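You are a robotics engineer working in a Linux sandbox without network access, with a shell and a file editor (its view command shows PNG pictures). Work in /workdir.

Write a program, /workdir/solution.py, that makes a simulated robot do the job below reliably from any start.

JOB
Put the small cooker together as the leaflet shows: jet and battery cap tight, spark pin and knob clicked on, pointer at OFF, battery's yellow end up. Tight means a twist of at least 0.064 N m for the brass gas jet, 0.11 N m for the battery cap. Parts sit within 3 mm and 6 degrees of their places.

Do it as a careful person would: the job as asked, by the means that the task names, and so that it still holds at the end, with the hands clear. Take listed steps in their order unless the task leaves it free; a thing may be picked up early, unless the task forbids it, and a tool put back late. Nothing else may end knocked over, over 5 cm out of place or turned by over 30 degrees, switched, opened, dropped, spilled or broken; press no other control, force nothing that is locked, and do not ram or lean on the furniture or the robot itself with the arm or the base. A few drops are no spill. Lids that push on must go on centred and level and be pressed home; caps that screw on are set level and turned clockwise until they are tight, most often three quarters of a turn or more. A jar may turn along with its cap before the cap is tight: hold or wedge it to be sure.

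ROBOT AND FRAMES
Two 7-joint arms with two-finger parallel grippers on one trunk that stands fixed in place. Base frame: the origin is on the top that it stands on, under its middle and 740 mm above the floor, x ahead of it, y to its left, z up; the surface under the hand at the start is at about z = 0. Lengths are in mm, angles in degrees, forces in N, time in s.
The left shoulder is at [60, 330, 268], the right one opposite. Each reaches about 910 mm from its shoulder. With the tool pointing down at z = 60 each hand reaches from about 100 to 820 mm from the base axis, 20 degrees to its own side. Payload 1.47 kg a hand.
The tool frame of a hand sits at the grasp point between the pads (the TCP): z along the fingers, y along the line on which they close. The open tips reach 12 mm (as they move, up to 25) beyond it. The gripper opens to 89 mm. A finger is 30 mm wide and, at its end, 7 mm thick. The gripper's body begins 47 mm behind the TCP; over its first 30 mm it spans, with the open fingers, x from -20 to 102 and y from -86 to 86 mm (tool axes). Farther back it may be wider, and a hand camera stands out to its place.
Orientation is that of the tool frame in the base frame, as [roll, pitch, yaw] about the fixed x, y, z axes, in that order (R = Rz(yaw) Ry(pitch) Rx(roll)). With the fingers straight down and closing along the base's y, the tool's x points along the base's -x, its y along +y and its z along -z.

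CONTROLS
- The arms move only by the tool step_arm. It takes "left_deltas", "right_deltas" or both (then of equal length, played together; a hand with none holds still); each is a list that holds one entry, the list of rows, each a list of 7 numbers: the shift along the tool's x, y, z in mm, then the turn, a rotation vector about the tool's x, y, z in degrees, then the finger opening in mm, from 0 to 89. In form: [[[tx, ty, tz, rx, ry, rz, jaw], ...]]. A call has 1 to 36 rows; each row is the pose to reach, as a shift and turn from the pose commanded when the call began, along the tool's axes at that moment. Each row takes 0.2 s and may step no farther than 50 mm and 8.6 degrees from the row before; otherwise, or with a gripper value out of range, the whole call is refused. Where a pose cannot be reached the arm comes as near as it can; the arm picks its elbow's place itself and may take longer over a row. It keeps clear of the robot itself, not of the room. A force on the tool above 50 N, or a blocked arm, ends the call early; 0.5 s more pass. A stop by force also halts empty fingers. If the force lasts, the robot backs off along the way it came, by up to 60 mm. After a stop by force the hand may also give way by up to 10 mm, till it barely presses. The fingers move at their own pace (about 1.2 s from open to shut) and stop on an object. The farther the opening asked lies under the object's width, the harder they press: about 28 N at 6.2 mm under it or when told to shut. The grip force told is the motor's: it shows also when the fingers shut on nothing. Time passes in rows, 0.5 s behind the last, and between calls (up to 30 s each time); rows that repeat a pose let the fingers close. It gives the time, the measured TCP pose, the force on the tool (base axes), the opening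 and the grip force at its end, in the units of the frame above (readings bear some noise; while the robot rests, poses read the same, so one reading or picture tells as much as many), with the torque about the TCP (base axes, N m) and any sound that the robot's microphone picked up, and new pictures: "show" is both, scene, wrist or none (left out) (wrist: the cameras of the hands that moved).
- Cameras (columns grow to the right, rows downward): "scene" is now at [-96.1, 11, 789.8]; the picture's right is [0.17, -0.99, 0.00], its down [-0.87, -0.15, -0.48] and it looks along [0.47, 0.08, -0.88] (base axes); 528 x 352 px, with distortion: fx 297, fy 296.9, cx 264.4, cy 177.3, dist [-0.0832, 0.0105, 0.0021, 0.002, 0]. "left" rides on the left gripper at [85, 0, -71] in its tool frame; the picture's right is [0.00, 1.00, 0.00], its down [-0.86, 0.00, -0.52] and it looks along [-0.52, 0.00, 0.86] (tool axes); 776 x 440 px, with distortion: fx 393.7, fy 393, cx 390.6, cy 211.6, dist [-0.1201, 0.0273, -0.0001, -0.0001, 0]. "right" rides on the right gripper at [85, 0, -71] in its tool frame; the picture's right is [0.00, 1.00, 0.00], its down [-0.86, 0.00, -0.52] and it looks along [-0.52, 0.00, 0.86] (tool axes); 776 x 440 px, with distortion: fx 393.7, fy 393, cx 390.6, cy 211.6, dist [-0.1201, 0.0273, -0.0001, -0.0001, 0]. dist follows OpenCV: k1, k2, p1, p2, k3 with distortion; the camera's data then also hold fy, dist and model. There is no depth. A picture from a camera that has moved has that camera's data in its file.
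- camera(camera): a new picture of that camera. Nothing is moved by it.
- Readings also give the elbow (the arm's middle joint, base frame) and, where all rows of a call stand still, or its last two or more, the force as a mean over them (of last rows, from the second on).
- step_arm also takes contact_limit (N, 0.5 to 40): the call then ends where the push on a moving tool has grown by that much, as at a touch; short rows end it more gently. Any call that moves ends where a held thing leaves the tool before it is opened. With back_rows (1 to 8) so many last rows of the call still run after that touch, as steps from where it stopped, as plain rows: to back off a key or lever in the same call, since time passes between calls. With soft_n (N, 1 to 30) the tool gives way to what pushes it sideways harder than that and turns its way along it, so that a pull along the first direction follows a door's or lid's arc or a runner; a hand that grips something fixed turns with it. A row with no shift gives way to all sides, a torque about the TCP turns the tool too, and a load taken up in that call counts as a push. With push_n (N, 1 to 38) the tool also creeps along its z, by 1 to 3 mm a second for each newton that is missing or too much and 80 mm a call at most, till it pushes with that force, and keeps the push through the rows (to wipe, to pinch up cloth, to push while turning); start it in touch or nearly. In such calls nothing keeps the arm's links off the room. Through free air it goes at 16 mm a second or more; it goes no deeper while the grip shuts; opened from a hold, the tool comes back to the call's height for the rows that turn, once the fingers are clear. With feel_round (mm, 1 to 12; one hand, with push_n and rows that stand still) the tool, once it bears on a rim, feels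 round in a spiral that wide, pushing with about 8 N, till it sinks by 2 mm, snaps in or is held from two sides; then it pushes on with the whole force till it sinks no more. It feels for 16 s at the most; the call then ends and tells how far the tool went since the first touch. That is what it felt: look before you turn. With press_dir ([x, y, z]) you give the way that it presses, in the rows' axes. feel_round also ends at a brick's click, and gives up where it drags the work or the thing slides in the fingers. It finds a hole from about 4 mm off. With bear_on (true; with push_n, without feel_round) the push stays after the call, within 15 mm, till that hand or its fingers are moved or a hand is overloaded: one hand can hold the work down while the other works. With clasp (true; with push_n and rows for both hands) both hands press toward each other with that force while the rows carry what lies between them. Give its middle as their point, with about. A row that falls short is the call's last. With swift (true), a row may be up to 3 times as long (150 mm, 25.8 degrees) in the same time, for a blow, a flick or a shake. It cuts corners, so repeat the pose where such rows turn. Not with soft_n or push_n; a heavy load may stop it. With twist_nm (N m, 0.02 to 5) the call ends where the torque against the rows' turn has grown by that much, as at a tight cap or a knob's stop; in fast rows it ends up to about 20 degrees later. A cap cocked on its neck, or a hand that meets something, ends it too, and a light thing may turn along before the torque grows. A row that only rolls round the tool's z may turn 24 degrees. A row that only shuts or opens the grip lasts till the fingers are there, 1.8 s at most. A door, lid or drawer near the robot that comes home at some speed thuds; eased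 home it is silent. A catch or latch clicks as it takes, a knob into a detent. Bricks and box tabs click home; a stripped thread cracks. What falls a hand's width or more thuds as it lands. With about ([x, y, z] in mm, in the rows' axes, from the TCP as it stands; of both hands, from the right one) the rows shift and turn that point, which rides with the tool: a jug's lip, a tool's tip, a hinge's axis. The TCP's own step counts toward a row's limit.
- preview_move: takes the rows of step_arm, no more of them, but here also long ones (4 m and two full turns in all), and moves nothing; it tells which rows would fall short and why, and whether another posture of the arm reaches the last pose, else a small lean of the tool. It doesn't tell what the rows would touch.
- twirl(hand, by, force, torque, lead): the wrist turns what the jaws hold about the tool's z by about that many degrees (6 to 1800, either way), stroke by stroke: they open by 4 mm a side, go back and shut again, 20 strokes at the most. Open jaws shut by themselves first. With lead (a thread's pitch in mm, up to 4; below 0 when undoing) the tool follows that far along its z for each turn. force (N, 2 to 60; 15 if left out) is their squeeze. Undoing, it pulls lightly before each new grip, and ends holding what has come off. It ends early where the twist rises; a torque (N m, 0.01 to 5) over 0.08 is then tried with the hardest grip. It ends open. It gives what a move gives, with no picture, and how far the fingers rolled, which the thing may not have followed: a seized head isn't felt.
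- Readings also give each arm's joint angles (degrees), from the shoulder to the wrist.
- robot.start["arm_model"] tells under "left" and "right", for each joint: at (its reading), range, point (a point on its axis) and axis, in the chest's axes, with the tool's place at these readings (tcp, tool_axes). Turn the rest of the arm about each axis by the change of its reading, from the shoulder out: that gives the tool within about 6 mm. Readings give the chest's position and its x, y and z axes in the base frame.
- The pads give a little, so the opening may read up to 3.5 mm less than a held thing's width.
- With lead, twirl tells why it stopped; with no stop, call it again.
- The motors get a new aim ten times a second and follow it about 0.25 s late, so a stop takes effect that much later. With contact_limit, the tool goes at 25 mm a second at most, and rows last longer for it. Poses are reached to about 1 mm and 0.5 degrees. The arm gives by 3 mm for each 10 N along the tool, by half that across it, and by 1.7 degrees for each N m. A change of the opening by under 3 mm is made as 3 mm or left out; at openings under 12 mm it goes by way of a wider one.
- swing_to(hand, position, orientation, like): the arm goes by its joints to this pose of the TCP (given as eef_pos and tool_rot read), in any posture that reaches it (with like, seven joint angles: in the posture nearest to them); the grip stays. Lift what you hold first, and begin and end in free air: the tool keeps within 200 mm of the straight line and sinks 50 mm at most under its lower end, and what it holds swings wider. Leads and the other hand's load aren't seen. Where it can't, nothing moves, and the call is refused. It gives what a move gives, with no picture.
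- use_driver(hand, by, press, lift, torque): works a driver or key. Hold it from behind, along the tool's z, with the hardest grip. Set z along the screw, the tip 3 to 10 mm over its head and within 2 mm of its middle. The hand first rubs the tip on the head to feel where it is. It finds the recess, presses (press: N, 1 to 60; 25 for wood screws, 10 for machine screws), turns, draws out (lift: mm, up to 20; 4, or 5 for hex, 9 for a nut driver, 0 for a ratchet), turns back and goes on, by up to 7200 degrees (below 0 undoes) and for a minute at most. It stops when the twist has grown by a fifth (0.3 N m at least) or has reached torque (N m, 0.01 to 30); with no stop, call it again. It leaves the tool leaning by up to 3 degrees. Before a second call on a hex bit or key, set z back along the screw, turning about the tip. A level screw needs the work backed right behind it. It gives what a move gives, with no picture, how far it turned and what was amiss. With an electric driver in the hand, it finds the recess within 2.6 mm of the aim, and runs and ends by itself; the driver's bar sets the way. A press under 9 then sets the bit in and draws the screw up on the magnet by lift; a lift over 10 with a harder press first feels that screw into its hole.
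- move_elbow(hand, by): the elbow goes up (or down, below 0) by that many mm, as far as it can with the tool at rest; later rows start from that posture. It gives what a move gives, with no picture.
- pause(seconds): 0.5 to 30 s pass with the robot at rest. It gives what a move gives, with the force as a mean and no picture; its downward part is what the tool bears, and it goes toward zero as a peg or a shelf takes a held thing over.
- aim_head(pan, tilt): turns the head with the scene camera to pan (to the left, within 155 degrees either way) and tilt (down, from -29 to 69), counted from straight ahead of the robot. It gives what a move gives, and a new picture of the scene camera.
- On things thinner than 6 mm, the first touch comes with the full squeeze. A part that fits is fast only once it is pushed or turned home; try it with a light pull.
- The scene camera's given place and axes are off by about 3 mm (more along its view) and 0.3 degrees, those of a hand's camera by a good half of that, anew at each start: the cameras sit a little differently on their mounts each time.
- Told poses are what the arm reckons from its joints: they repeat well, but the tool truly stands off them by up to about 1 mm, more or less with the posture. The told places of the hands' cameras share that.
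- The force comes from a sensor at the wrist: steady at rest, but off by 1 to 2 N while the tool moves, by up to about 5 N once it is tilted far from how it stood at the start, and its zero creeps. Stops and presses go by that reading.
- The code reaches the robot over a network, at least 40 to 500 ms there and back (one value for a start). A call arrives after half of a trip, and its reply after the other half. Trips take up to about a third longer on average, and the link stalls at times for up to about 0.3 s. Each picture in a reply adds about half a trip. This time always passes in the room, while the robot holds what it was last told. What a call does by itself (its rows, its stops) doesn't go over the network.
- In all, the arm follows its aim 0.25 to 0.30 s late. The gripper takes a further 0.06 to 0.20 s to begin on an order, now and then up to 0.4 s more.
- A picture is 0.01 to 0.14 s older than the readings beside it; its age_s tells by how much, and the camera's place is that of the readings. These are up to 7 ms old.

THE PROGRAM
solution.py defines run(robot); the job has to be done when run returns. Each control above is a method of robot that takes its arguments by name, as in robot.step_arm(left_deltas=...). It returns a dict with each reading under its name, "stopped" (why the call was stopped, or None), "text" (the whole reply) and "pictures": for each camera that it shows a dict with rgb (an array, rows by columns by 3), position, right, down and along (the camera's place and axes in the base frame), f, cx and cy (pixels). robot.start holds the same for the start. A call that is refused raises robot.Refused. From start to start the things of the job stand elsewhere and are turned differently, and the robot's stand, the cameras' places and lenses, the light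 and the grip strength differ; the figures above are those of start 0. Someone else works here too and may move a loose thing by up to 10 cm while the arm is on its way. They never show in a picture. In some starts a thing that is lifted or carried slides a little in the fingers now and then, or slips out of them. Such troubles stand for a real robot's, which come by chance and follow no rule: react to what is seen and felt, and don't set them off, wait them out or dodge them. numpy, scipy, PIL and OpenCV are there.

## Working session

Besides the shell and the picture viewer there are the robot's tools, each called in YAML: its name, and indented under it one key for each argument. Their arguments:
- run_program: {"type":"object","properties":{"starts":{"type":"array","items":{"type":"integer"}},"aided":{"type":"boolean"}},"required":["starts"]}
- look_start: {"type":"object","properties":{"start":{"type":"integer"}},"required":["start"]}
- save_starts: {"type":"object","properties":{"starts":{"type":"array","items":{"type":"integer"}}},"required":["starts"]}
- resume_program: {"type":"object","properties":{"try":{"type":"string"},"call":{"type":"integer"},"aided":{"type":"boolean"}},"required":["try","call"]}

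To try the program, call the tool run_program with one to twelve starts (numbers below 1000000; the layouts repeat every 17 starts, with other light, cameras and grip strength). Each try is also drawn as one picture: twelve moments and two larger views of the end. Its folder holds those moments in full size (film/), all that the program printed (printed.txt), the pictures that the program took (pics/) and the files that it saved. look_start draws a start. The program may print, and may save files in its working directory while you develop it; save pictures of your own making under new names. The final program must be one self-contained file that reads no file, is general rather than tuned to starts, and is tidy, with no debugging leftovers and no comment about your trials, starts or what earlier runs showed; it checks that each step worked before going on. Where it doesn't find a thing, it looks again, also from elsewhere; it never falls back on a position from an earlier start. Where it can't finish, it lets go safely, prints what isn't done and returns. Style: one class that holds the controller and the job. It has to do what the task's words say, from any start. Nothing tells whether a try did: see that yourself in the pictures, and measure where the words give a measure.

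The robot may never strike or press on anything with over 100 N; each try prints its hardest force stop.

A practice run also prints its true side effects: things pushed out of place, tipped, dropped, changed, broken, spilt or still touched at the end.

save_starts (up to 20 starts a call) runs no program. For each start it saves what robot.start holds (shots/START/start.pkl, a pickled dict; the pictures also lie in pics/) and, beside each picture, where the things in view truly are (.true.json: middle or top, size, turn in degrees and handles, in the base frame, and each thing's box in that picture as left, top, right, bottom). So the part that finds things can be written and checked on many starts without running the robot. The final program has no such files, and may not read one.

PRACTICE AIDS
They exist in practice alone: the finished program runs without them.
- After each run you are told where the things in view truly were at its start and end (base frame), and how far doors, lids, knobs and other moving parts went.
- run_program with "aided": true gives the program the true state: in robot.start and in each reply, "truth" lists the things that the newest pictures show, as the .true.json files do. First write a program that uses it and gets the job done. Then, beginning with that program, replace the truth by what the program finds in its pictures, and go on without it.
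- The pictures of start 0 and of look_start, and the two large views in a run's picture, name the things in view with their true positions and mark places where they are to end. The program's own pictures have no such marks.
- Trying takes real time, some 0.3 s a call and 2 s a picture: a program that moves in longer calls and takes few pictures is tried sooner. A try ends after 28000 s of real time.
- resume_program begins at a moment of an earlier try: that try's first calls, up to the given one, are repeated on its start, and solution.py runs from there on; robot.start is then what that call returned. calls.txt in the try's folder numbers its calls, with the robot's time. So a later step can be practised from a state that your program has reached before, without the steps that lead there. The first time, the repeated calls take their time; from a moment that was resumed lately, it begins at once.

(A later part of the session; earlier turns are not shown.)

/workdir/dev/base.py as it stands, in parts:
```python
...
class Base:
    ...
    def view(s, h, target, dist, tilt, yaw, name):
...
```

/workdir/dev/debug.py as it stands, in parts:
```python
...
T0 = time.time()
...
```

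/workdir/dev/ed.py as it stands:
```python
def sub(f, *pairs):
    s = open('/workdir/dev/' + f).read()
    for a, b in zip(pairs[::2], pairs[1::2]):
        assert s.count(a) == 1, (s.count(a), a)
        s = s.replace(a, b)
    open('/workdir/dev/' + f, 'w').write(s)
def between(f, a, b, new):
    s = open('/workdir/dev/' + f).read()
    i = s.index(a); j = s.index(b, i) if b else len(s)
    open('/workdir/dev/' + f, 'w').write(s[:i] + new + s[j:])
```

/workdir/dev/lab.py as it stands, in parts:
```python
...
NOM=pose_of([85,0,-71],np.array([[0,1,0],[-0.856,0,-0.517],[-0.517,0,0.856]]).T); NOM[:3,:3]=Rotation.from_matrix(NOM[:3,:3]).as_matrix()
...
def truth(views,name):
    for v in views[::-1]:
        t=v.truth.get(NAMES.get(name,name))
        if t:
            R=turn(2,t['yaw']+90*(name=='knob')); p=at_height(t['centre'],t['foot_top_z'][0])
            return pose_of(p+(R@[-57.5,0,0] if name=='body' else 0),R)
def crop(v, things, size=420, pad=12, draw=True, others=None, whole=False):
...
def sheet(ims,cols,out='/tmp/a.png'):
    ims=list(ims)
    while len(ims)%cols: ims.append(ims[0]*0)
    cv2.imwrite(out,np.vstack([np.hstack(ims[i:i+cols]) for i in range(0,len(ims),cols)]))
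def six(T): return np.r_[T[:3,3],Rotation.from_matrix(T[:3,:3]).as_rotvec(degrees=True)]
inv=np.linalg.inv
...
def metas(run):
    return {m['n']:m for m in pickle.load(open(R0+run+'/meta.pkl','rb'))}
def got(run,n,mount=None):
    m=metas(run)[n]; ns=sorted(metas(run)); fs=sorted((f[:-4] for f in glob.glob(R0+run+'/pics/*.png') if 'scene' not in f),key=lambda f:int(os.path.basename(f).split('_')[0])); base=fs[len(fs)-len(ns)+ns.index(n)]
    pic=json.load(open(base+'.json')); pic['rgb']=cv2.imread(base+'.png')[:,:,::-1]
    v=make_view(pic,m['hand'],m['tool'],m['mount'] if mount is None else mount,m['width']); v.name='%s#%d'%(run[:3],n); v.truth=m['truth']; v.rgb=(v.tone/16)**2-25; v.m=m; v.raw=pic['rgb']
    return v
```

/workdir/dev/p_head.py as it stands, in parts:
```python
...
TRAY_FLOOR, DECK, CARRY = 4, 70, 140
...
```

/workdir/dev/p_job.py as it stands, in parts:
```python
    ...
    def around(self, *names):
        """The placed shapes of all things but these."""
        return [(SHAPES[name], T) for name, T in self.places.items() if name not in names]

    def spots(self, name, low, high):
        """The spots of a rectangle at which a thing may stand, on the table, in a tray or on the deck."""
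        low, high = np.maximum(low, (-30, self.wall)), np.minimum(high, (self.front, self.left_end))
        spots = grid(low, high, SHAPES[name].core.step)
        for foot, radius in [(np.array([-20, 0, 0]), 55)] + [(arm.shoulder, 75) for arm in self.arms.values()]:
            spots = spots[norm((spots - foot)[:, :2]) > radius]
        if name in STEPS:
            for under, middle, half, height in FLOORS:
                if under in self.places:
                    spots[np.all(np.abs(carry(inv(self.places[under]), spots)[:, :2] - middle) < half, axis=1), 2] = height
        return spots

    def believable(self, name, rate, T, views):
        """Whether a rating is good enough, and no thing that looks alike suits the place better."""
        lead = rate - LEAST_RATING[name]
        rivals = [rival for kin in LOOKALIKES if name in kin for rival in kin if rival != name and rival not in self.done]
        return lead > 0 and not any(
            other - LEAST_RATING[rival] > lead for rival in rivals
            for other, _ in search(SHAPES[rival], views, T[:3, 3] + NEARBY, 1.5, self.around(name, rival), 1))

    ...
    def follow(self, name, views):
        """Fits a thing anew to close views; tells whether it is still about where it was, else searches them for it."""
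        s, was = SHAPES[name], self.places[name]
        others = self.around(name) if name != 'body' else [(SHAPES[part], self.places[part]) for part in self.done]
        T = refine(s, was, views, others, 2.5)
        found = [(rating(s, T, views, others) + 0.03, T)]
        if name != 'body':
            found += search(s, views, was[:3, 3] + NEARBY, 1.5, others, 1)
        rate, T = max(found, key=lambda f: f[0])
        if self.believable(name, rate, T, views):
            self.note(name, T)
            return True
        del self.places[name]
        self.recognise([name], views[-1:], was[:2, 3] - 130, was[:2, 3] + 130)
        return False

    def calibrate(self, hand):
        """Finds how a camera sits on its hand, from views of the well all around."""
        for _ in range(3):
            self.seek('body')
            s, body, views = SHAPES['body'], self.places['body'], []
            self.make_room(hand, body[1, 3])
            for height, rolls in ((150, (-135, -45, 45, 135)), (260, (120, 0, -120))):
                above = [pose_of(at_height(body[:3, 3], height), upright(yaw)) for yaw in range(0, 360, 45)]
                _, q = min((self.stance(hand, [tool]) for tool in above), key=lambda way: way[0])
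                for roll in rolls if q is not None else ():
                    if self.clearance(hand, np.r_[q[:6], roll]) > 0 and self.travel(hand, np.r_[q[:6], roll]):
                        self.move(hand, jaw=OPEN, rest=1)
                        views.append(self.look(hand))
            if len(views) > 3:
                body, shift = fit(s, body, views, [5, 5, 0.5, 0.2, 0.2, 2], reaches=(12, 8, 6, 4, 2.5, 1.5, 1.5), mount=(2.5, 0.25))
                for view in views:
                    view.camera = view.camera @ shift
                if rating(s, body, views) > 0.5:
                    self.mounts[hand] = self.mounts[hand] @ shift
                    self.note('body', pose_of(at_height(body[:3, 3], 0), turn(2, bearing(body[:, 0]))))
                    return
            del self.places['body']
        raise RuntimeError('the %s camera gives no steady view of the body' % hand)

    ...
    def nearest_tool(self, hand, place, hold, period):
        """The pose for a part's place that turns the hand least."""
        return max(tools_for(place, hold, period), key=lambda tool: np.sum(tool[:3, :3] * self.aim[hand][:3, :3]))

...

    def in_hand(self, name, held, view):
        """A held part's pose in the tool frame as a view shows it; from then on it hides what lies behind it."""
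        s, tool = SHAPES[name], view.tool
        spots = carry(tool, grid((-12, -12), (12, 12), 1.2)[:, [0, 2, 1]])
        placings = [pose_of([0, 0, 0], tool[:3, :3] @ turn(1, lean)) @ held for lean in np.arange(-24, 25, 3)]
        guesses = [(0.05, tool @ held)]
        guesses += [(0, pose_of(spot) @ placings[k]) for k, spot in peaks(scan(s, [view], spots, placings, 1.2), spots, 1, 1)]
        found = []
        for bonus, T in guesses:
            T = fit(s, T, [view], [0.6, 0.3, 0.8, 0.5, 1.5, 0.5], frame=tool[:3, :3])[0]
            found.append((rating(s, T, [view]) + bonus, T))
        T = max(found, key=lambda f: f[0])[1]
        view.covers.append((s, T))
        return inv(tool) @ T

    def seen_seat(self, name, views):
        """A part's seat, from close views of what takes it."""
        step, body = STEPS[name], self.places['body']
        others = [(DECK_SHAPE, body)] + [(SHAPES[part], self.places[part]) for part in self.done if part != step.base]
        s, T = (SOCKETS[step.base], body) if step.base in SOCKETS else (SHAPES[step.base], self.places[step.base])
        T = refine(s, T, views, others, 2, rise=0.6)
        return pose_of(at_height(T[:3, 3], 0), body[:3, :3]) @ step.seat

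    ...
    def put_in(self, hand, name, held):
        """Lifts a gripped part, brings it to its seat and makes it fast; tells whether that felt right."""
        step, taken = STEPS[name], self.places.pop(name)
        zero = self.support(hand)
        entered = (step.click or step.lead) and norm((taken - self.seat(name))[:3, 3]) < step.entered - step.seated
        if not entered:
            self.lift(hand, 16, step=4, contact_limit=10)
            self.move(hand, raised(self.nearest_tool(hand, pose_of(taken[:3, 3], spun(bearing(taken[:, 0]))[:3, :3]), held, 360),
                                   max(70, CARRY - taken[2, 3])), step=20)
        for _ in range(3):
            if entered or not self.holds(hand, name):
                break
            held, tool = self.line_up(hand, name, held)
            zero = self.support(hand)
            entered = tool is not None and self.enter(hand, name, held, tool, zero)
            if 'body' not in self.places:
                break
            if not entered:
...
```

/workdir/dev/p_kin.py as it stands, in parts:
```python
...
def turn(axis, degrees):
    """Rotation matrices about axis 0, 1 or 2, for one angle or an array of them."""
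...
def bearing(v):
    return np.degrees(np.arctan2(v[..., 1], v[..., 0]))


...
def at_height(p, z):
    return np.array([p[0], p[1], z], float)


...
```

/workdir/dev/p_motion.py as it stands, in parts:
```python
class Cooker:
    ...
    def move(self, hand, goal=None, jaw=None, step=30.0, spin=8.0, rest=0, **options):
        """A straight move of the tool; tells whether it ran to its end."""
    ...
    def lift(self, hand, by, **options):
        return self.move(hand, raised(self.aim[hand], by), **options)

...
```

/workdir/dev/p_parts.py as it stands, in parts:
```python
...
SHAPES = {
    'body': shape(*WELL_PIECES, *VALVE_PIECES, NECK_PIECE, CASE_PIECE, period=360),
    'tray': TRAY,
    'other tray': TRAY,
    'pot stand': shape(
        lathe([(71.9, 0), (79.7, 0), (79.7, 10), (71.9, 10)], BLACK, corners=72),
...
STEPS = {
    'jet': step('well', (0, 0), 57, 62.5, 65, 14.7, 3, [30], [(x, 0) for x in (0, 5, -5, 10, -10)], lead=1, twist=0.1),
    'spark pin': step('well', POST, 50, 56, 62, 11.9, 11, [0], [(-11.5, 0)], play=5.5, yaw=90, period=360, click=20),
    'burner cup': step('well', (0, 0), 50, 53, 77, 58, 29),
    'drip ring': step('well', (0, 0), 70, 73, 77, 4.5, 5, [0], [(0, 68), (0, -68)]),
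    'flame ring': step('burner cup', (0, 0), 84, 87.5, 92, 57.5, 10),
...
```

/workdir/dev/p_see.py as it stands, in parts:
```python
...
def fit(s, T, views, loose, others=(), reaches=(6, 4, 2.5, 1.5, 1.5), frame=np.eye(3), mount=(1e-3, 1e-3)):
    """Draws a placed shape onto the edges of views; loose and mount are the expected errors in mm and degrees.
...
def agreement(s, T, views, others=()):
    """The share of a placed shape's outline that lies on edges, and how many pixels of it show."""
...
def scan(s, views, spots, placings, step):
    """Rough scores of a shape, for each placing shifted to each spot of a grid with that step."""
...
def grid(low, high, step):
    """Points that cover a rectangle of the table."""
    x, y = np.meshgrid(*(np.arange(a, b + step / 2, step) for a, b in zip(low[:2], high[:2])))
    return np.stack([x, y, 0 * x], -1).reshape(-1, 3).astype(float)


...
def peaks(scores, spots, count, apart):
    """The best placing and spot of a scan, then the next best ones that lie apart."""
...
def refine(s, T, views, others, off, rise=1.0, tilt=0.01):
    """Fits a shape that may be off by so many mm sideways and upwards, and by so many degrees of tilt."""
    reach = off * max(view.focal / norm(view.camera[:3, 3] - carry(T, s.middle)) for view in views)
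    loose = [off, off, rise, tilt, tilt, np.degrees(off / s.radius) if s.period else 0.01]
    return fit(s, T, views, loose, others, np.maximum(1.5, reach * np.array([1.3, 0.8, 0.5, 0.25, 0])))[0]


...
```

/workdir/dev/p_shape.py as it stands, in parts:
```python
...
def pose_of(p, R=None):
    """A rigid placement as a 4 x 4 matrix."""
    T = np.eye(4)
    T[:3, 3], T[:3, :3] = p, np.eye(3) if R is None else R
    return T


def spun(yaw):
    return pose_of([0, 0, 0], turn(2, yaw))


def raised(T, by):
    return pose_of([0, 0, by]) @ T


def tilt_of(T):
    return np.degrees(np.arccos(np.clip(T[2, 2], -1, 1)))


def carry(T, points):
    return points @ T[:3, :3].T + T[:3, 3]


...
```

View /tmp/a.png

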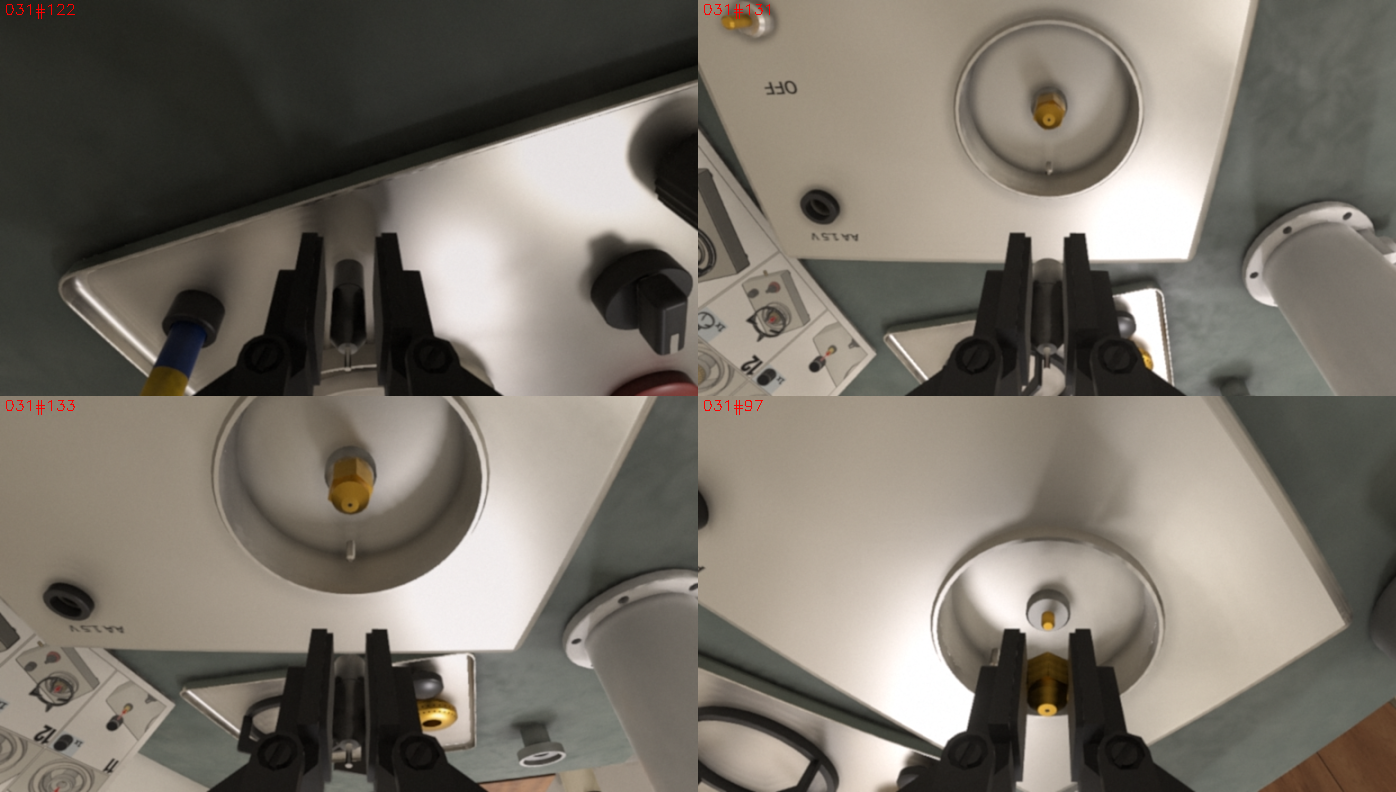

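```bash
cd /workdir; grep -n "calibrated\|see \|look\|table" runs/028_start5/log.txt | head -60 | cut -c1-200; cd dev; cat > t19.py <<'E'
from lab import *
run='028_start5'; M=metas(run); print(sorted(M))
E
python3 t19.py; ls ../runs/028_start5/pics | grep png | tr '\n' ' '
```

```text
4:   #4 look
7:   #7 look
10:   #10 look
13:   #13 look
17:   #17 look
20:   #20 look
24:   #24 look
27:   #27 look
28:  see body 0.54 True [257.1 111.1  -1.5] yaw-15.1 tilt0.0 err [ 0.6 -0.8 -1.5] yaw-0.1 truetilt 0 [4, 7, 10, 13, 17, 20, 24, 27]
32:   #31 look
35:   #34 look
38:   #37 look
41:   #40 look
44:   #43 look
47:   #46 look
50:   #49 look
51:  calibrated right [1.83, -2.94, 1.26, 0.03, -0.05, -0.08] err [0.5 0.3 0. ] yaw-0.5 truetilt 0
55:   #53 look
58:   #56 look
61:   #59 look
64:   #62 look
67:   #65 look
70:   #68 look
73:   #71 look
74:  calibrated left [-0.07, -0.63, 1.79, -0.19, -0.03, -0.02] err [0.1 1.4 0. ] yaw-0.5 truetilt 0
75:  see tray 0.74 True [353.4 439.8  -1. ] yaw89.9 tilt0.0  [4, 7, 10, 13, 17, 20, 24, 27]
76:  see other tray 0.70 True [ 337.3 -214.4   -2. ] yaw95.4 tilt0.0  [4, 7, 10, 13, 17, 20, 24, 27]
77:  see pot stand 0.74 True [397.3 440.9   4.1] yaw-0.0 tilt0.0 err [-0.7  0.9  0.1] yaw-0.0 truetilt 0 [4, 7, 10, 13, 17, 20, 24, 27]
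78:  see drip ring 0.72 True [ 387.8 -180.4    1.4] yaw0.0 tilt0.0 err [ 0.8 -0.4 -2.6] yaw-0.0 truetilt 0 [4, 7, 10, 13, 17, 20, 24, 27]
79:  see collar 0.88 True [ 221.9 -141.9    1.6] yaw0.0 tilt0.0 err [-0.1  0.1 -2.4] yaw-0.0 truetilt 0 [4, 7, 10, 13, 17, 20, 24, 27]
80:  see flame ring 0.86 True [252.1 432.8   4.9] yaw-0.0 tilt0.0 err [-0.9  0.8  0.9] yaw-0.0 truetilt 0 [4, 7, 10, 13, 17, 20, 24, 27]
81:  see burner cup 0.73 True [123.8 553.4   2.3] yaw-0.0 tilt0.0 err [-0.2  0.4  2.3] yaw-0.0 truetilt 0 [4, 7, 10, 13, 17, 20, 24, 27]
82:  see knob 0.66 True [ 253.5 -254.8    1.8] yaw101.6 tilt0.0 err [-0.5  0.2 -2.2] yaw-1.4 truetilt 0 [4, 7, 10, 13, 17, 20, 24, 27]
83:  see battery cap 0.81 True [ 236.9 -308.6    2.1] yaw-0.0 tilt0.0 err [-1.1  0.4 -1.9] yaw-0.0 truetilt 0 [4, 7, 10, 13, 17, 20, 24, 27]
84:  see crown 0.77 True [252.3 359.    4.9] yaw0.0 tilt0.0 err [-0.7  1.   0.9] yaw0.0 truetilt 0 [4, 7, 10, 13, 17, 20, 24, 27]
85:  see battery 0.45 True [ 441.3 -291.9    3.9] yaw0.0 tilt0.0 err [-0.7 -0.9 -0.1] yaw0.0 truetilt 0 [4, 7, 10, 13, 17, 20, 24, 27]
86:  see jet 0.61 True [ 301.9 -303.3    2.6] yaw37.7 tilt0.0  [4, 7, 10, 13, 17, 20, 24, 27]
87:  see spark pin 0.32 True [ 367.8 -294.6    3.9] yaw0.0 tilt0.0 err [-4.2  2.4 -0.1] yaw0.0 truetilt 0 [4, 7, 10, 13, 17, 20, 24, 27]
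88:  table -524 798.7559146545533 523.2402001812393
94:   #75 look
95:  see jet 0.71 True [ 302.7 -303.1    2.7] yaw34.5 tilt0.0 err [ 0.7 -0.1 -1.3] yaw-0.5 truetilt 0 [75]
97:   #77 look
98:  see jet 0.71 True [ 302.8 -303.1    2.5] yaw34.9 tilt0.0 err [ 0.8 -0.1 -1.5] yaw-0.1 truetilt 0 [75, 77]
105:   #84 look
106:  see jet 0.35 False [ 302.8 -303.2    2.3] yaw35.0 tilt0.0 err [-62.2 -32.2  -1.7] yaw-8.0 truetilt 0 [75, 77, 84]
107:  see jet 0.69 True [ 365.1 -271.2    2.5] yaw42.7 tilt0.0 err [ 0.1 -0.2 -1.5] yaw-0.3 truetilt 0 [84]
[4, 7, 10, 13, 17, 20, 24, 27, 31, 34, 37, 40, 43, 46, 49, 53, 56, 59, 62, 65, 68, 71, 75, 77, 84]
000_left.png 000_right.png 000_scene.png 005_left.png 009_left.png 013_left.png 017_left.png 022_right.png 026_right.png 031_right.png 035_right.png 040_right.png 044_right.png 048_right.png 051_right.png 055_right.png 059_right.png 063_right.png 068_left.png 072_left.png 075_left.png 079_left.png 082_left.png 086_left.png 090_left.png 095_right.png 097_right.png 106_right.png 
```

```bash
cd /workdir/dev; cat > t19.py <<'E'
from lab import *
run='028_start5'; M=metas(run)
s=SHAPES['body']
for ns in ([31,34,37,40,43,46,49],[53,56,59,62,65,68,71]):
    V=[got(run,n) for n in ns]; T0=truth(V,'body'); print(six(T0))
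    T=V[0].m['places']['body']; print('prior',six(T))
    for Tp in (T,pose_of(at_height(T[:3,3],0),T[:3,:3])):
        b,sh=fit(s,Tp,V,[5,5,0.5,0.2,0.2,2],reaches=(12,8,6,4,2.5,1.5,1.5),mount=(2.5,0.25))
        print(six(b),six(sh), six(inv(NOM)@V[0].m['mount']))
E
python3 t19.py; grep -n "true\|centre" ../runs/028_start5/printed.txt | head -3; python3 -c "
from lab import *
v=got('028_start5',31); print(v.truth['small cooker body']); print(v.truth['ignition battery'])"
```

```text
[256.46 111.88   0.     0.     0.   -15.  ]
prior [257.09 111.07  -1.54   0.    -0.   -15.11]
[256.99 112.22  -1.43   0.11  -0.08 -15.52] [ 1.83 -2.94  1.26  0.03 -0.05 -0.08] [-1.13 -0.7   0.97  0.03  0.09 -0.07]
[256.98 112.2    0.04   0.1   -0.08 -15.52] [ 1.83 -2.14  0.01  0.04 -0.05 -0.08] [-1.13 -0.7   0.97  0.03  0.09 -0.07]
[256.46 111.88   0.     0.     0.   -15.  ]
prior [256.99 112.22   0.     0.     0.   -15.52]
[256.52 113.25   0.07   0.19  -0.06 -15.48] [-0.07 -0.63  1.79 -0.19 -0.03 -0.02] [-0.2   1.34 -0.48  0.07  0.03 -0.03]
[256.52 113.25   0.07   0.19  -0.06 -15.48] [-0.07 -0.63  1.79 -0.19 -0.03 -0.02] [-0.2   1.34 -0.48  0.07  0.03 -0.03]
{'name': 'small cooker body', 'centre': [312.0, 97.0, 45.0], 'size': [315.0, 210.0, 90.0], 'yaw': -15.0, 'tilt': 0, 'foot_top_z': [0.0, 90.0]}
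{'name': 'ignition battery', 'centre': [442.0, -291.0, 29.0], 'size': [14.0, 14.0, 50.0], 'yaw': -85.0, 'tilt': 0, 'foot_top_z': [4.0, 54.0]}
```

```bash
cd /workdir/dev; cat > e.py <<'E'
from ed import *
between('p_job.py', "    def in_hand(", "    def seen_seat(", '''    def in_hand(self, name, held, view):
        """A held part's pose in the tool frame as a view shows it; from then on it hides what lies behind it."""
        s, tool = SHAPES[name], view.tool
        spots = carry(tool, grid((-8, -4), (8, 12), 1)[:, [0, 2, 1]])
        placings = [pose_of([0, 0, 0], tool[:3, :3] @ turn(1, lean)) @ held for lean in np.arange(-18, 19, 3)]
        guesses = [tool @ held] + [pose_of(spot) @ placings[k] for k, spot in peaks(scan(s, [view], spots, placings, 1), spots, 3, 3)]
        guesses = [fit(s, T, [view], [0.6, 0.3, 0.8, 0.5, 1.5, 0.5], frame=tool[:3, :3], reaches=(3, 2, 1.5))[0] for T in guesses]
        share, shown = np.array([agreement(s, T, [view]) for T in guesses]).T
        T = guesses[np.argmax(share * np.minimum(1, shown / shown[0]) + 0.12 * (np.arange(len(guesses)) == 0))]
        view.covers.append((s, T))
        return inv(tool) @ T

''')
sub('p_job.py', '''            self.move(hand, raised(self.nearest_tool(hand, pose_of(taken[:3, 3], spun(bearing(taken[:, 0]))[:3, :3]), held, 360),
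                                   max(70, CARRY - taken[2, 3])), step=20)
''', '''            self.lift(hand, max(70, CARRY - taken[2, 3]) - 16, step=20)
''',
'''            s, body, views = SHAPES['body'], self.places['body'], []
''','''            s, body, views = SHAPES['body'], self.grounded('body'), []
''',
'''        s, was = SHAPES[name], self.places[name]
        others = self.around(name) if''','''        s, was = SHAPES[name], self.grounded(name)
        others = self.around(name) if''',
"T = refine(s, was, views, others, 2.5)","T = refine(s, was, views, others, 2.5, rise=0.7)")
between('p_job.py', "        if name in STEPS:\n            for under", "    def believable(", '''        return self.on_floor(name, spots)

    def on_floor(self, name, spots):
        """Spots at the heights of what a thing stands on there."""
        spots = spots * [1, 1, 0]
        for under, middle, half, height in FLOORS if name in STEPS else ():
            if under in self.places:
                spots[np.all(np.abs(carry(inv(self.places[under]), spots)[:, :2] - middle) < half, axis=1), 2] = height
        return spots

    def grounded(self, name):
        """A thing's place, set onto the floor if it stands level and about that high."""
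        T = self.places[name]
        gap = self.on_floor(name, T[None, :3, 3])[0, 2] - T[2, 3]
        return raised(T, gap) if tilt_of(T) < 1 and abs(gap) < 3 else T

''')
E
python3 e.py; ./mk
```

```text
(no output)
```

run_program:
  starts: [5]
  aided: true

```text
start 5: the program ran to its end; ended at 915 s after 424 calls; force stops 0; side effects: none; picture: runs/032_start5/film.png
truly, at the start (base frame, mm): small cooker body middle [312.0, 97.0, 45.0], turned -15.0 degrees; burner cup middle [124.0, 553.0, 21.0], turned -43.0 degrees; drip ring middle [387.0, -180.0, 10.0], turned -85.0 degrees; brass flame ring middle [253.0, 432.0, 14.0], turned -90.0 degrees; burner crown middle [253.0, 358.0, 13.0], turned -90.0 degrees; round pot stand middle [398.0, 440.0, 29.0], turned -90.0 degrees; knob collar middle [222.0, -142.0, 9.0], turned 87.0 degrees; ignition battery middle [442.0, -291.0, 29.0], turned -85.0 degrees; brass gas jet middle [302.0, -303.0, 14.0], turned 95.0 degrees; spark pin middle [372.0, -297.0, 26.0], turned 95.0 degrees; flame knob middle [254.0, -255.0, 18.0], turned 13.0 degrees; battery cap middle [238.0, -309.0, 17.0], turned 95.0 degrees; fittings tray middle [335.0, -215.0, 9.0], turned -85.0 degrees; leaflet middle [628.0, 145.0, 133.0], turned -91.0 degrees; burner tray middle [353.0, 440.0, 7.0], turned -90.0 degrees
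truly, at the end (base frame, mm): small cooker body middle [312.0, 97.0, 45.0], turned -15.0 degrees; burner cup middle [257.0, 112.0, 71.0], turned -73.0 degrees; drip ring middle [256.0, 112.0, 76.0], turned -11.0 degrees; brass flame ring middle [257.0, 111.0, 94.0], turned 120.0 degrees; burner crown middle [257.0, 112.0, 105.0], turned -136.0 degrees; round pot stand middle [256.0, 112.0, 95.0], turned -105.0 degrees; knob collar middle [378.0, 25.0, 75.0], turned 87.0 degrees; spark pin middle [266.0, 148.0, 72.0], turned 96.0 degrees; flame knob middle [378.0, 25.0, 93.0], turned -15.0 degrees; battery cap middle [406.0, 128.0, 83.0], turned -158.0 degrees; burner tray middle [353.0, 440.0, 7.0], turned -90.0 degrees; fittings tray middle [335.0, -215.0, 9.0], turned -85.0 degrees; leaflet middle [628.0, 145.0, 133.0], turned -91.0 degrees
spark pin tries 1 felt 1
burner cup tries 2 felt 0
knob tries 1 felt 1
done 11 calls 424 real 1437
```

View /workdir/runs/032_start5/film.png

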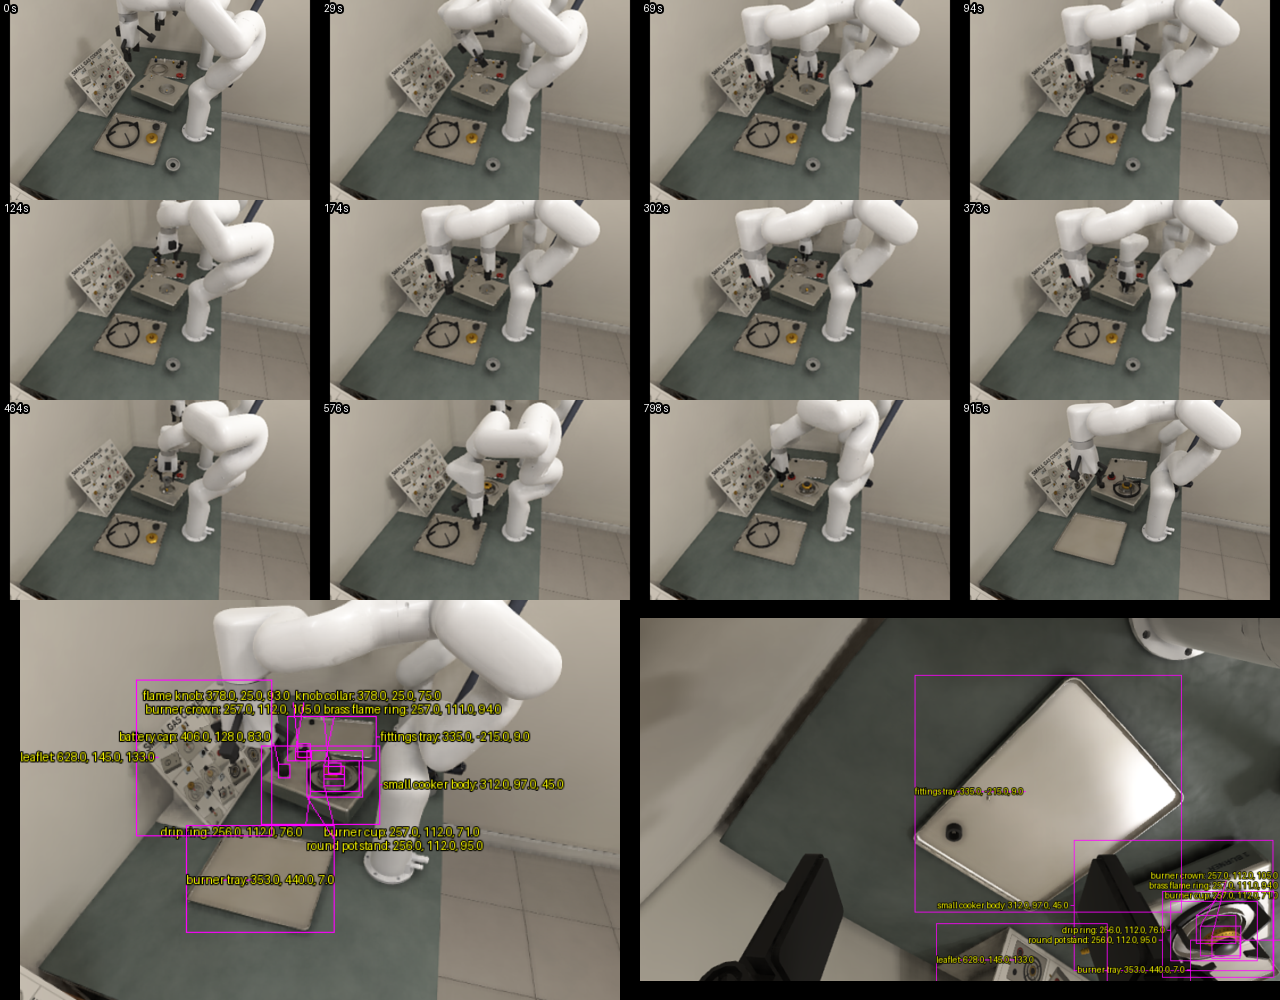

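```bash
cd /workdir; grep -v "^   #" runs/032_start5/log.txt | sed -n 18,400p | cut -c1-150 | grep -v "see body"
```

```text
STEP jet call 71 real 164
  plan jet margin 0.8 ('right', array([-0.,  0., 28.]), 'cost 174') 0.7s
  see jet 0.76 True [ 302.6 -303.     4. ] yaw34.3 tilt0.0 err [ 0.6 -0.   0. ] yaw-0.7 truetilt 0 [75]
  see jet 0.72 True [ 302.6 -303.1    3.7] yaw34.9 tilt0.0 err [ 0.6 -0.1 -0.3] yaw-0.1 truetilt 0 [75, 77]
  see jet 0.70 True [ 302.7 -303.2    3.7] yaw34.9 tilt0.0 err [ 0.7 -0.2 -0.3] yaw-0.1 truetilt 0 [75, 77, 79]
  grip jet True
  held jet [-1.1 -0.  28.1] was [-0.6  0.  27.9] lean [-0.1  0.1  0. ] err [ 0.7  0.6 -0. ] yaw-0.6 truetilt 0
  seat jet [256.9 112.2  57. ] body-based [256.9 112.3  57.1] true [256.5 111.9  57. ]
  held jet [-1.2  0.  28.2] was [-1.1 -0.  28.1] lean [-0.1  0.1  0.1] err [ 1.1 -0.3 -0.3] yaw-0.7 truetilt 0
  seat jet [257. 112.  57.] body-based [257.  112.   57.1] true [256.5 111.9  57. ]
  enter jet True foot 59.4 calls 1
  see jet 0.68 True [256.7 111.8  57.1] yaw-1.9 tilt0.0 err [ 0.7 -0.2  0.1] yaw-1.9 truetilt 0 [106]
  home jet True [-0.3 -0.3 -0.  -0.   0.  13.7]
STEP spark pin call 106 real 397
  plan spark pin margin 0.8 ('right', array([-11.5,   0. ,  35.9]), 'cost 504') 0.1s
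  see spark pin 0.52 True [ 372.6 -296.8    4. ] yaw-0.0 tilt0.0 err [ 0.6  0.2 -0. ] yaw0.0 truetilt 0 [110]
  see spark pin 0.63 True [ 372.7 -296.5    3.8] yaw-0.0 tilt0.0 err [ 0.7  0.5 -0.2] yaw-0.0 truetilt 0 [110, 112]
  see spark pin 0.61 True [ 372.8 -296.1    3.2] yaw-0.0 tilt0.0 err [ 0.8  0.9 -0.8] yaw0.0 truetilt 0 [110, 112, 114]
  grip spark pin True
  held spark pin [-14.4   0.   39.2] was [-12.    0.   36.4] lean [ 0.1  2.5 -0. ] err [ 1.8  4.5 -3.5] yaw0.0 truetilt 0
  seat spark pin [266.4 147.7  50. ] body-based [266.5 147.7  50.1] true [266.1 147.8  50. ]
  held spark pin [-14.4  -0.   39.5] was [-14.4   0.   39.2] lean [-0.   0.8 -0. ] err [ 1.5  4.6 -3.6] yaw-0.0 truetilt 2
  seat spark pin [266.5 147.7  50. ] body-based [266.5 147.7  50. ] true [266.1 147.8  50. ]
  enter spark pin True foot 53.3 calls 51
  see spark pin 0.60 True [266.4 148.2  50.1] yaw74.6 tilt0.0 err [0.4 0.2 0.1] yaw0.0 truetilt 0 [185]
  home spark pin True [ 0.4  0.2  0.1 -0.  -0.  -0. ]
STEP burner cup call 185 real 645
  plan burner cup margin 0.8 ('left', array([-0. ,  0. , 50.2]), 'cost 174') 0.3s
  see burner cup 0.88 True [123.2 552.4   0.1] yaw-0.0 tilt0.0 err [-0.8 -0.6  0.1] yaw-0.0 truetilt 0 [189]
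  see burner cup 0.39 False [123.2 552.4   0.1] yaw-0.0 tilt0.0 err [  3.2 -80.6   0.1] yaw-0.0 truetilt 0 [189, 191]
  see burner cup 0.67 True [119.7 632.1  -0. ] yaw-0.0 tilt0.0 err [-0.3 -0.9 -0. ] yaw0.0 truetilt 0 [191]
  grip burner cup False
  plan burner cup margin 0.8 ('left', array([-0. ,  0. , 50.2]), 'cost 117') 0.3s
  see burner cup 0.89 True [119.8 632.   -0.1] yaw-0.0 tilt0.0 err [-0.2 -1.  -0.1] yaw0.0 truetilt 0 [197]
  see burner cup 0.85 True [120.  631.9  -0.2] yaw-0.0 tilt0.0 err [ 0.  -1.1 -0.2] yaw-0.0 truetilt 0 [197, 199]
  see burner cup 0.83 True [120.1 631.8   0. ] yaw-0.0 tilt0.0 err [ 0.1 -1.2  0. ] yaw-0.0 truetilt 0 [197, 199, 201]
  grip burner cup True
  held burner cup [ 0.1  0.1 50.2] was [ 0.1  0.  50.4] lean [-0.2 -0.1  0.2] err [-0.4  0.6  0.1] yaw0.0 truetilt 0
  seat burner cup [256.  112.6  50. ] body-based [256.  112.6  50.1] true [256.5 111.9  50. ]
  held burner cup [ 0.2  0.1 50.2] was [ 0.1  0.1 50.2] lean [0.  0.  0.2] err [-0.9  1.   0.2] yaw-0.0 truetilt 0
  seat burner cup [256.  112.6  50. ] body-based [256.  112.6  50.3] true [256.5 111.9  50. ]
  enter burner cup True foot 50.1 calls 1
  see burner cup 0.84 True [256.7 112.7  50. ] yaw-15.3 tilt0.0 err [-0.3  1.7  0. ] yaw-0.0 truetilt 0 [217]
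  home burner cup True [ 0.6  0.3 -0.2  0.   0.  -0. ]
STEP drip ring call 217 real 729
  plan drip ring margin 0.8 ('right', array([ -0. , -68. ,  29.6]), 'cost 26') 0.5s
  see drip ring 0.70 True [ 387.6 -180.3    3.6] yaw-0.0 tilt0.0 err [ 0.6 -0.3 -0.4] yaw0.0 truetilt 0 [221]
  see drip ring 0.69 True [ 387.4 -180.3    3.8] yaw0.0 tilt0.0 err [ 0.4 -0.3 -0.2] yaw-0.0 truetilt 0 [221, 223]
  see drip ring 0.67 True [ 387.4 -180.3    3.9] yaw-0.0 tilt0.0 err [ 0.4 -0.3 -0.1] yaw-0.0 truetilt 0 [221, 223, 225]
  grip drip ring True
  held drip ring [ -0.8 -67.6  31.6] was [  0.1 -68.   29.6] lean [-0.9 -0.4  0.1] err [0.2 1.2 1.6] yaw-0.0 truetilt 1
  seat drip ring [256.7 112.1  70. ] body-based [256.7 112.1  69.7] true [256.5 111.9  70. ]
  held drip ring [ -0.7 -67.2  31.2] was [ -0.8 -67.6  31.6] lean [-0.3  0.1 -0. ] err [0.1 0.9 0.7] yaw-0.0 truetilt 0
  seat drip ring [256.6 112.2  70. ] body-based [257.1 113.   68.9] true [256.5 111.9  70. ]
  enter drip ring True foot 70.0 calls 1
  see drip ring 0.69 True [256.6 111.7  70. ] yaw-16.3 tilt0.0 err [ 0.6 -0.3  0. ] yaw-0.0 truetilt 0 [240]
  home drip ring True [-0.1 -1.3  1.1  0.   0.  -0. ]
STEP flame ring call 240 real 794
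  plan flame ring margin 0.8 ('left', array([-7. ,  0. , 31.3]), 'cost 215') 0.5s
  see flame ring 0.79 True [251.3 432.1   3.9] yaw-0.0 tilt0.0 err [-1.7  0.1 -0.1] yaw0.0 truetilt 0 [244]
  see flame ring 0.86 True [251.5 431.8   4.2] yaw0.0 tilt0.0 err [-1.5 -0.2  0.2] yaw0.0 truetilt 0 [244, 246]
  see flame ring 0.86 True [251.5 431.7   4.1] yaw0.0 tilt0.0 err [-1.5 -0.3  0.1] yaw-0.0 truetilt 0 [244, 246, 248]
  grip flame ring True
  held flame ring [-6.7  0.  31.9] was [-6.7  0.  31.7] lean [-0.1  0.5 -0. ] err [0.5 0.3 0. ] yaw-0.0 truetilt 0
  seat flame ring [257.2 112.1  84. ] body-based [256.1 112.4  84.4] true [256.5 111.9  84. ]
  held flame ring [-6.8  0.  32. ] was [-6.7  0.  31.9] lean [-0.  -0.2 -0. ] err [ 0.1  0.5 -0.1] yaw-0.0 truetilt 1
  seat flame ring [257.2 112.3  84. ] body-based [256.1 112.5  84.4] true [256.5 111.9  84. ]
  enter flame ring True foot 84.0 calls 1
  see flame ring 0.79 True [257.  111.9  84.5] yaw-15.4 tilt0.0 err [0.  0.9 0.5] yaw-0.0 truetilt 0 [263]
  home flame ring True [ 1.1 -0.3  0.1  0.  -0.  -0. ]
STEP crown call 263 real 844
  plan crown margin 0.8 ('left', array([-0. ,  0. , 33.1]), 'cost 534') 0.5s
  see crown 0.82 True [252.5 358.6   5.1] yaw-0.0 tilt0.0 err [-0.5  0.6  1.1] yaw-0.0 truetilt 0 [268]
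  see crown 0.77 True [252.9 358.7   5.9] yaw0.0 tilt0.0 err [-0.1  0.7  1.9] yaw-0.0 truetilt 0 [268, 270]
  see crown 0.75 True [253.1 358.7   5.9] yaw0.0 tilt0.0 err [0.1 0.7 1.9] yaw-0.0 truetilt 0 [268, 270, 272]
  grip crown True
   refused 276 swing_to it found no way there; nothing moved
   refused 278 swing_to it found no way there; nothing moved
  held crown [ 0.1 -0.  34.3] was [ 0.5  0.  33.3] lean [0.1 0.4 0. ] err [0.2 0.6 0.8] yaw0.0 truetilt 0
  seat crown [257.2 112.2  96. ] body-based [256.3 112.8  96.6] true [256.5 111.9  96. ]
  held crown [-0.  -0.  34.5] was [ 0.1 -0.  34.3] lean [ 0.  -0.2  0. ] err [0.8 0.3 0.6] yaw-0.0 truetilt 0
  seat crown [257.2 112.   96. ] body-based [256.2 112.7  96.5] true [256.5 111.9  96. ]
  enter crown True foot 96.5 calls 1
  see crown 0.69 True [256.7 112.1  97.3] yaw0.0 tilt3.7 err [0.3 1.  1.3] yaw-0.0 truetilt 0 [293]
  home crown True [ 0.7 -0.5  0.8 -0.   3.7 16.3]
STEP collar call 293 real 920
  plan collar margin 0.8 ('right', array([-7. ,  0. , 24.3]), 'cost 287') 0.8s
  see collar 0.91 True [ 222.5 -142.1    3. ] yaw0.0 tilt0.0 err [ 0.5 -0.1 -1. ] yaw0.0 truetilt 0 [297]
  see collar 0.91 True [ 222.3 -142.     2.9] yaw0.0 tilt0.0 err [ 0.3  0.  -1.1] yaw0.0 truetilt 0 [297, 299]
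  see collar 0.87 True [ 222.3 -142.     3.2] yaw0.0 tilt0.0 err [ 0.3  0.  -0.8] yaw0.0 truetilt 0 [297, 299, 301]
  grip collar True
  held collar [-7.1  0.  24. ] was [-6.9  0.  24.2] lean [-0.3 -0.4 -0. ] err [-0.   0.8 -0.3] yaw-0.0 truetilt 0
  seat collar [378.   24.7  70. ] body-based [378.   24.6  70.3] true [378.2  25.4  70. ]
  held collar [-7.1  0.  24. ] was [-7.1  0.  24. ] lean [-0.1  0.1 -0. ] err [-0.8  0.3 -0.3] yaw-0.0 truetilt 0
  seat collar [377.9  24.5  70. ] body-based [377.9  24.5  70.1] true [378.2  25.4  70. ]
  enter collar True foot 69.7 calls 1
  see collar 0.92 True [378.1  24.5  69.1] yaw-15.4 tilt0.0 err [ 0.1  0.5 -0.9] yaw0.0 truetilt 0 [316]
  home collar True [ 0.1  0.1 -1.  -0.  -0.  -0. ]
STEP knob call 316 real 979
  plan knob margin 0.8 ('left', array([-0. ,  0. , 37.9]), 'cost 293') 0.1s
  see knob 0.80 True [ 253.8 -253.8    3.8] yaw103.6 tilt0.0 err [-0.2  1.2 -0.2] yaw0.6 truetilt 0 [321]
  see knob 0.77 True [ 253.7 -253.5    3.6] yaw103.5 tilt0.0 err [-0.3  1.5 -0.4] yaw0.5 truetilt 0 [321, 323]
  see knob 0.71 True [ 253.5 -253.5    3.6] yaw103.0 tilt0.0 err [-0.5  1.5 -0.4] yaw-0.0 truetilt 0 [321, 323, 325]
  grip knob True
  held knob [-0.   0.  37.8] was [-0.1  0.  37.9] lean [-0.2  2.9 -0. ] err [-0.8  1.4 -0.3] yaw-0.4 truetilt 0
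  seat knob [376.8  25.2  79.7] body-based [376.8  25.2  80.6] true [378.2  25.4  79.7]
  held knob [ 0.1  0.  38. ] was [-0.   0.  37.8] lean [0.  0.6 0. ] err [-0.3  1.2  0.7] yaw-0.5 truetilt 3
  seat knob [376.9  24.9  79.7] body-based [376.8  25.   80.6] true [378.2  25.4  79.7]
  enter knob True foot 81.2 calls 4
  see knob 0.75 True [377.   25.5  80.3] yaw75.5 tilt0.0 err [-1.   0.5  0.3] yaw0.5 truetilt 0 [349]
  home knob True [ 0.6 -0.1 -0.3  0.   0.   1. ]
STEP battery call 349 real 1090
  plan battery margin 0.8 ('right', array([-0.,  0., 63.]), 'cost 226') 0.4s
  see battery 0.73 True [ 442.  -290.9    4. ] yaw0.0 tilt0.0 err [-0.   0.1 -0. ] yaw0.0 truetilt 0 [353]
  see battery 0.65 True [ 442.4 -290.7    3.4] yaw0.0 tilt0.0 err [ 0.4  0.3 -0.6] yaw0.0 truetilt 0 [353, 355]
  see battery 0.64 True [ 442.5 -290.6    3.1] yaw0.0 tilt0.0 err [ 0.5  0.4 -0.9] yaw0.0 truetilt 0 [353, 355, 357]
  grip battery True
  held battery [-0.7  0.1 63.5] was [-0.1  0.  63.1] lean [-0.1 -0.4  0. ] err [ 0.1  1.  -0.6] yaw-0.0 truetilt 0
  seat battery [406.4 127.2  40. ] body-based [406.4 127.3  40.5] true [405.9 128.8  40. ]
  held battery [-0.6  0.1 63.6] was [-0.7  0.1 63.5] lean [0.1 0.5 0. ] err [ 0.3  1.5 -1.3] yaw-0.0 truetilt 1
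  seat battery [406.3 127.3  40. ] body-based [406.4 127.4  40.5] true [405.9 128.8  40. ]
  enter battery True foot 44.0 calls 1
  see battery 0.74 True [406.5 129.   40.5] yaw-15.5 tilt0.0 err [0.5 0.  0.5] yaw-0.0 truetilt 0 [372]
  home battery True [-0.3  1.6 -0.1 -0.  -0.  -0. ]
STEP battery cap call 372 real 1164
  plan battery cap margin 0.8 ('left', array([-0. ,  0. , 36.5]), 'cost 384') 0.7s
  see battery cap 0.67 True [ 236.7 -307.8    3.7] yaw-0.0 tilt0.0 err [-1.3  1.2 -0.3] yaw-0.0 truetilt 0 [377]
  see battery cap 0.65 True [ 236.7 -307.7    3.7] yaw-0.0 tilt0.0 err [-1.3  1.3 -0.3] yaw-0.0 truetilt 0 [377, 379]
  see battery cap 0.65 True [ 236.8 -307.8    4. ] yaw-0.0 tilt0.0 err [-1.2  1.2  0. ] yaw-0.0 truetilt 0 [377, 379, 381]
  grip battery cap True
  held battery cap [-0.4  0.  35.9] was [ 0.2  0.  35.9] lean [-0.1 -0.4 -0. ] err [-1.2 -0.2 -0.5] yaw0.0 truetilt 0
  seat battery cap [405.1 128.3  70. ] body-based [405.  128.3  70. ] true [405.9 128.8  70. ]
  held battery cap [-0.5  0.  36. ] was [-0.4  0.  35.9] lean [ 0.1  0.3 -0. ] err [-1.7 -0.2 -0.4] yaw0.0 truetilt 0
  seat battery cap [405.  128.4  70. ] body-based [405.  128.3  70.2] true [405.9 128.8  70. ]
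  enter battery cap True foot 74.6 calls 1
  see battery cap 0.71 True [404.8 129.3  70.2] yaw-15.4 tilt0.0 err [-1.2  1.3  0.2] yaw-0.0 truetilt 0 [401]
  home battery cap True [-0.4  0.9 -0.  -0.  -0.  -0. ]
STEP pot stand call 401 real 1375
  plan pot stand margin 0.8 ('left', array([-45. ,   0. ,  64.6]), 'cost 386') 0.1s
  see pot stand 0.81 True [396.9 439.8   4.2] yaw-0.0 tilt0.0 err [-1.1 -0.2  0.2] yaw-0.0 truetilt 0 [404]
  see pot stand 0.81 True [396.9 439.8   4.1] yaw-0.0 tilt0.0 err [-1.  -0.2  0.1] yaw-0.0 truetilt 0 [404, 406]
  see pot stand 0.79 True [396.9 439.7   4.2] yaw-0.1 tilt0.0 err [-1.1 -0.3  0.2] yaw-0.1 truetilt 0 [404, 406, 408]
  grip pot stand True
  held pot stand [-45.2  -0.   64.6] was [-45.1   0.   64.7] lean [ 0.  -0.1  0. ] err [-0.2  0.4  0. ] yaw-0.1 truetilt 0
  seat pot stand [255.7 112.6  70. ] body-based [255.9 113.   70.2] true [256.5 111.9  70. ]
  held pot stand [-45.2  -0.1  64.5] was [-45.2  -0.   64.6] lean [-0. -0. -0.] err [-0.3  1.1  0.6] yaw-0.1 truetilt 0
  seat pot stand [255.4 112.5  70. ] body-based [255.7 112.9  70.3] true [256.5 111.9  70. ]
  enter pot stand True foot 70.2 calls 1
  see pot stand 0.80 True [255.7 112.6  69.8] yaw-15.3 tilt0.0 err [-0.3  0.6 -0.2] yaw-0.3 truetilt 0 [423]
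  home pot stand True [ 0.1 -0.3 -0.4  0.  -0.  -0. ]
```

```bash
cd /workdir/runs; for d in 024_* 025_*; do echo $d $(stat -c %y $d/pics/000_left.png | cut -c12-19) $(stat -c %y $d/film.png | cut -c12-19) $(ls -t --time-style=+%T -l $d/*.pkl | awk '{print $6}' | sed -n '1p;$p'); done; nproc; uptime; cd ../dev; cat > t19.py <<'E'
from lab import *
run='032_start5'; M=metas(run); ns=[n for n in sorted(M) if M[n]['cur']=='spark pin']; print(ns)
s=SHAPES['spark pin']; ims=[]
for n in ns[:5]:
    v=got(run,n); 
    T=v.tool@pose_of([-11.3,0,35.9],np.diag([-1,1,-1.])) if 'held' in v.m else v.m['places']['spark pin']
    ims+= [crop(v,[(s,T)],size=300,pad=25,draw=False)]
    ims+= [crop(v,[(s,T)],size=300,pad=25)]
sheet(ims[0::2]+ims[1::2],5)
E
python3 t19.py
```

```text
024_start11 00:00:00 00:00:00 20:35:50 20:34:20
024_start13 00:00:00 00:00:00 20:36:08 20:34:40
024_start5 00:00:00 00:00:00 20:35:55 20:34:19
024_start6 00:00:00 00:00:00 20:36:04 20:34:38
024_start7 00:00:00 00:00:00 20:35:47 20:34:17
024_start8 00:00:00 00:00:00 20:35:57 20:34:20
025_start11 00:00:00 00:00:00 20:38:34 20:37:22
025_start13 00:00:00 00:00:00 20:38:58 20:37:21
025_start6 00:00:00 00:00:00 20:37:57 20:37:18
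2
 22:16:43 up  3:19,  0 users,  load average: 0.00, 0.01, 0.00
[110, 112, 114, 120, 122, 185]
```

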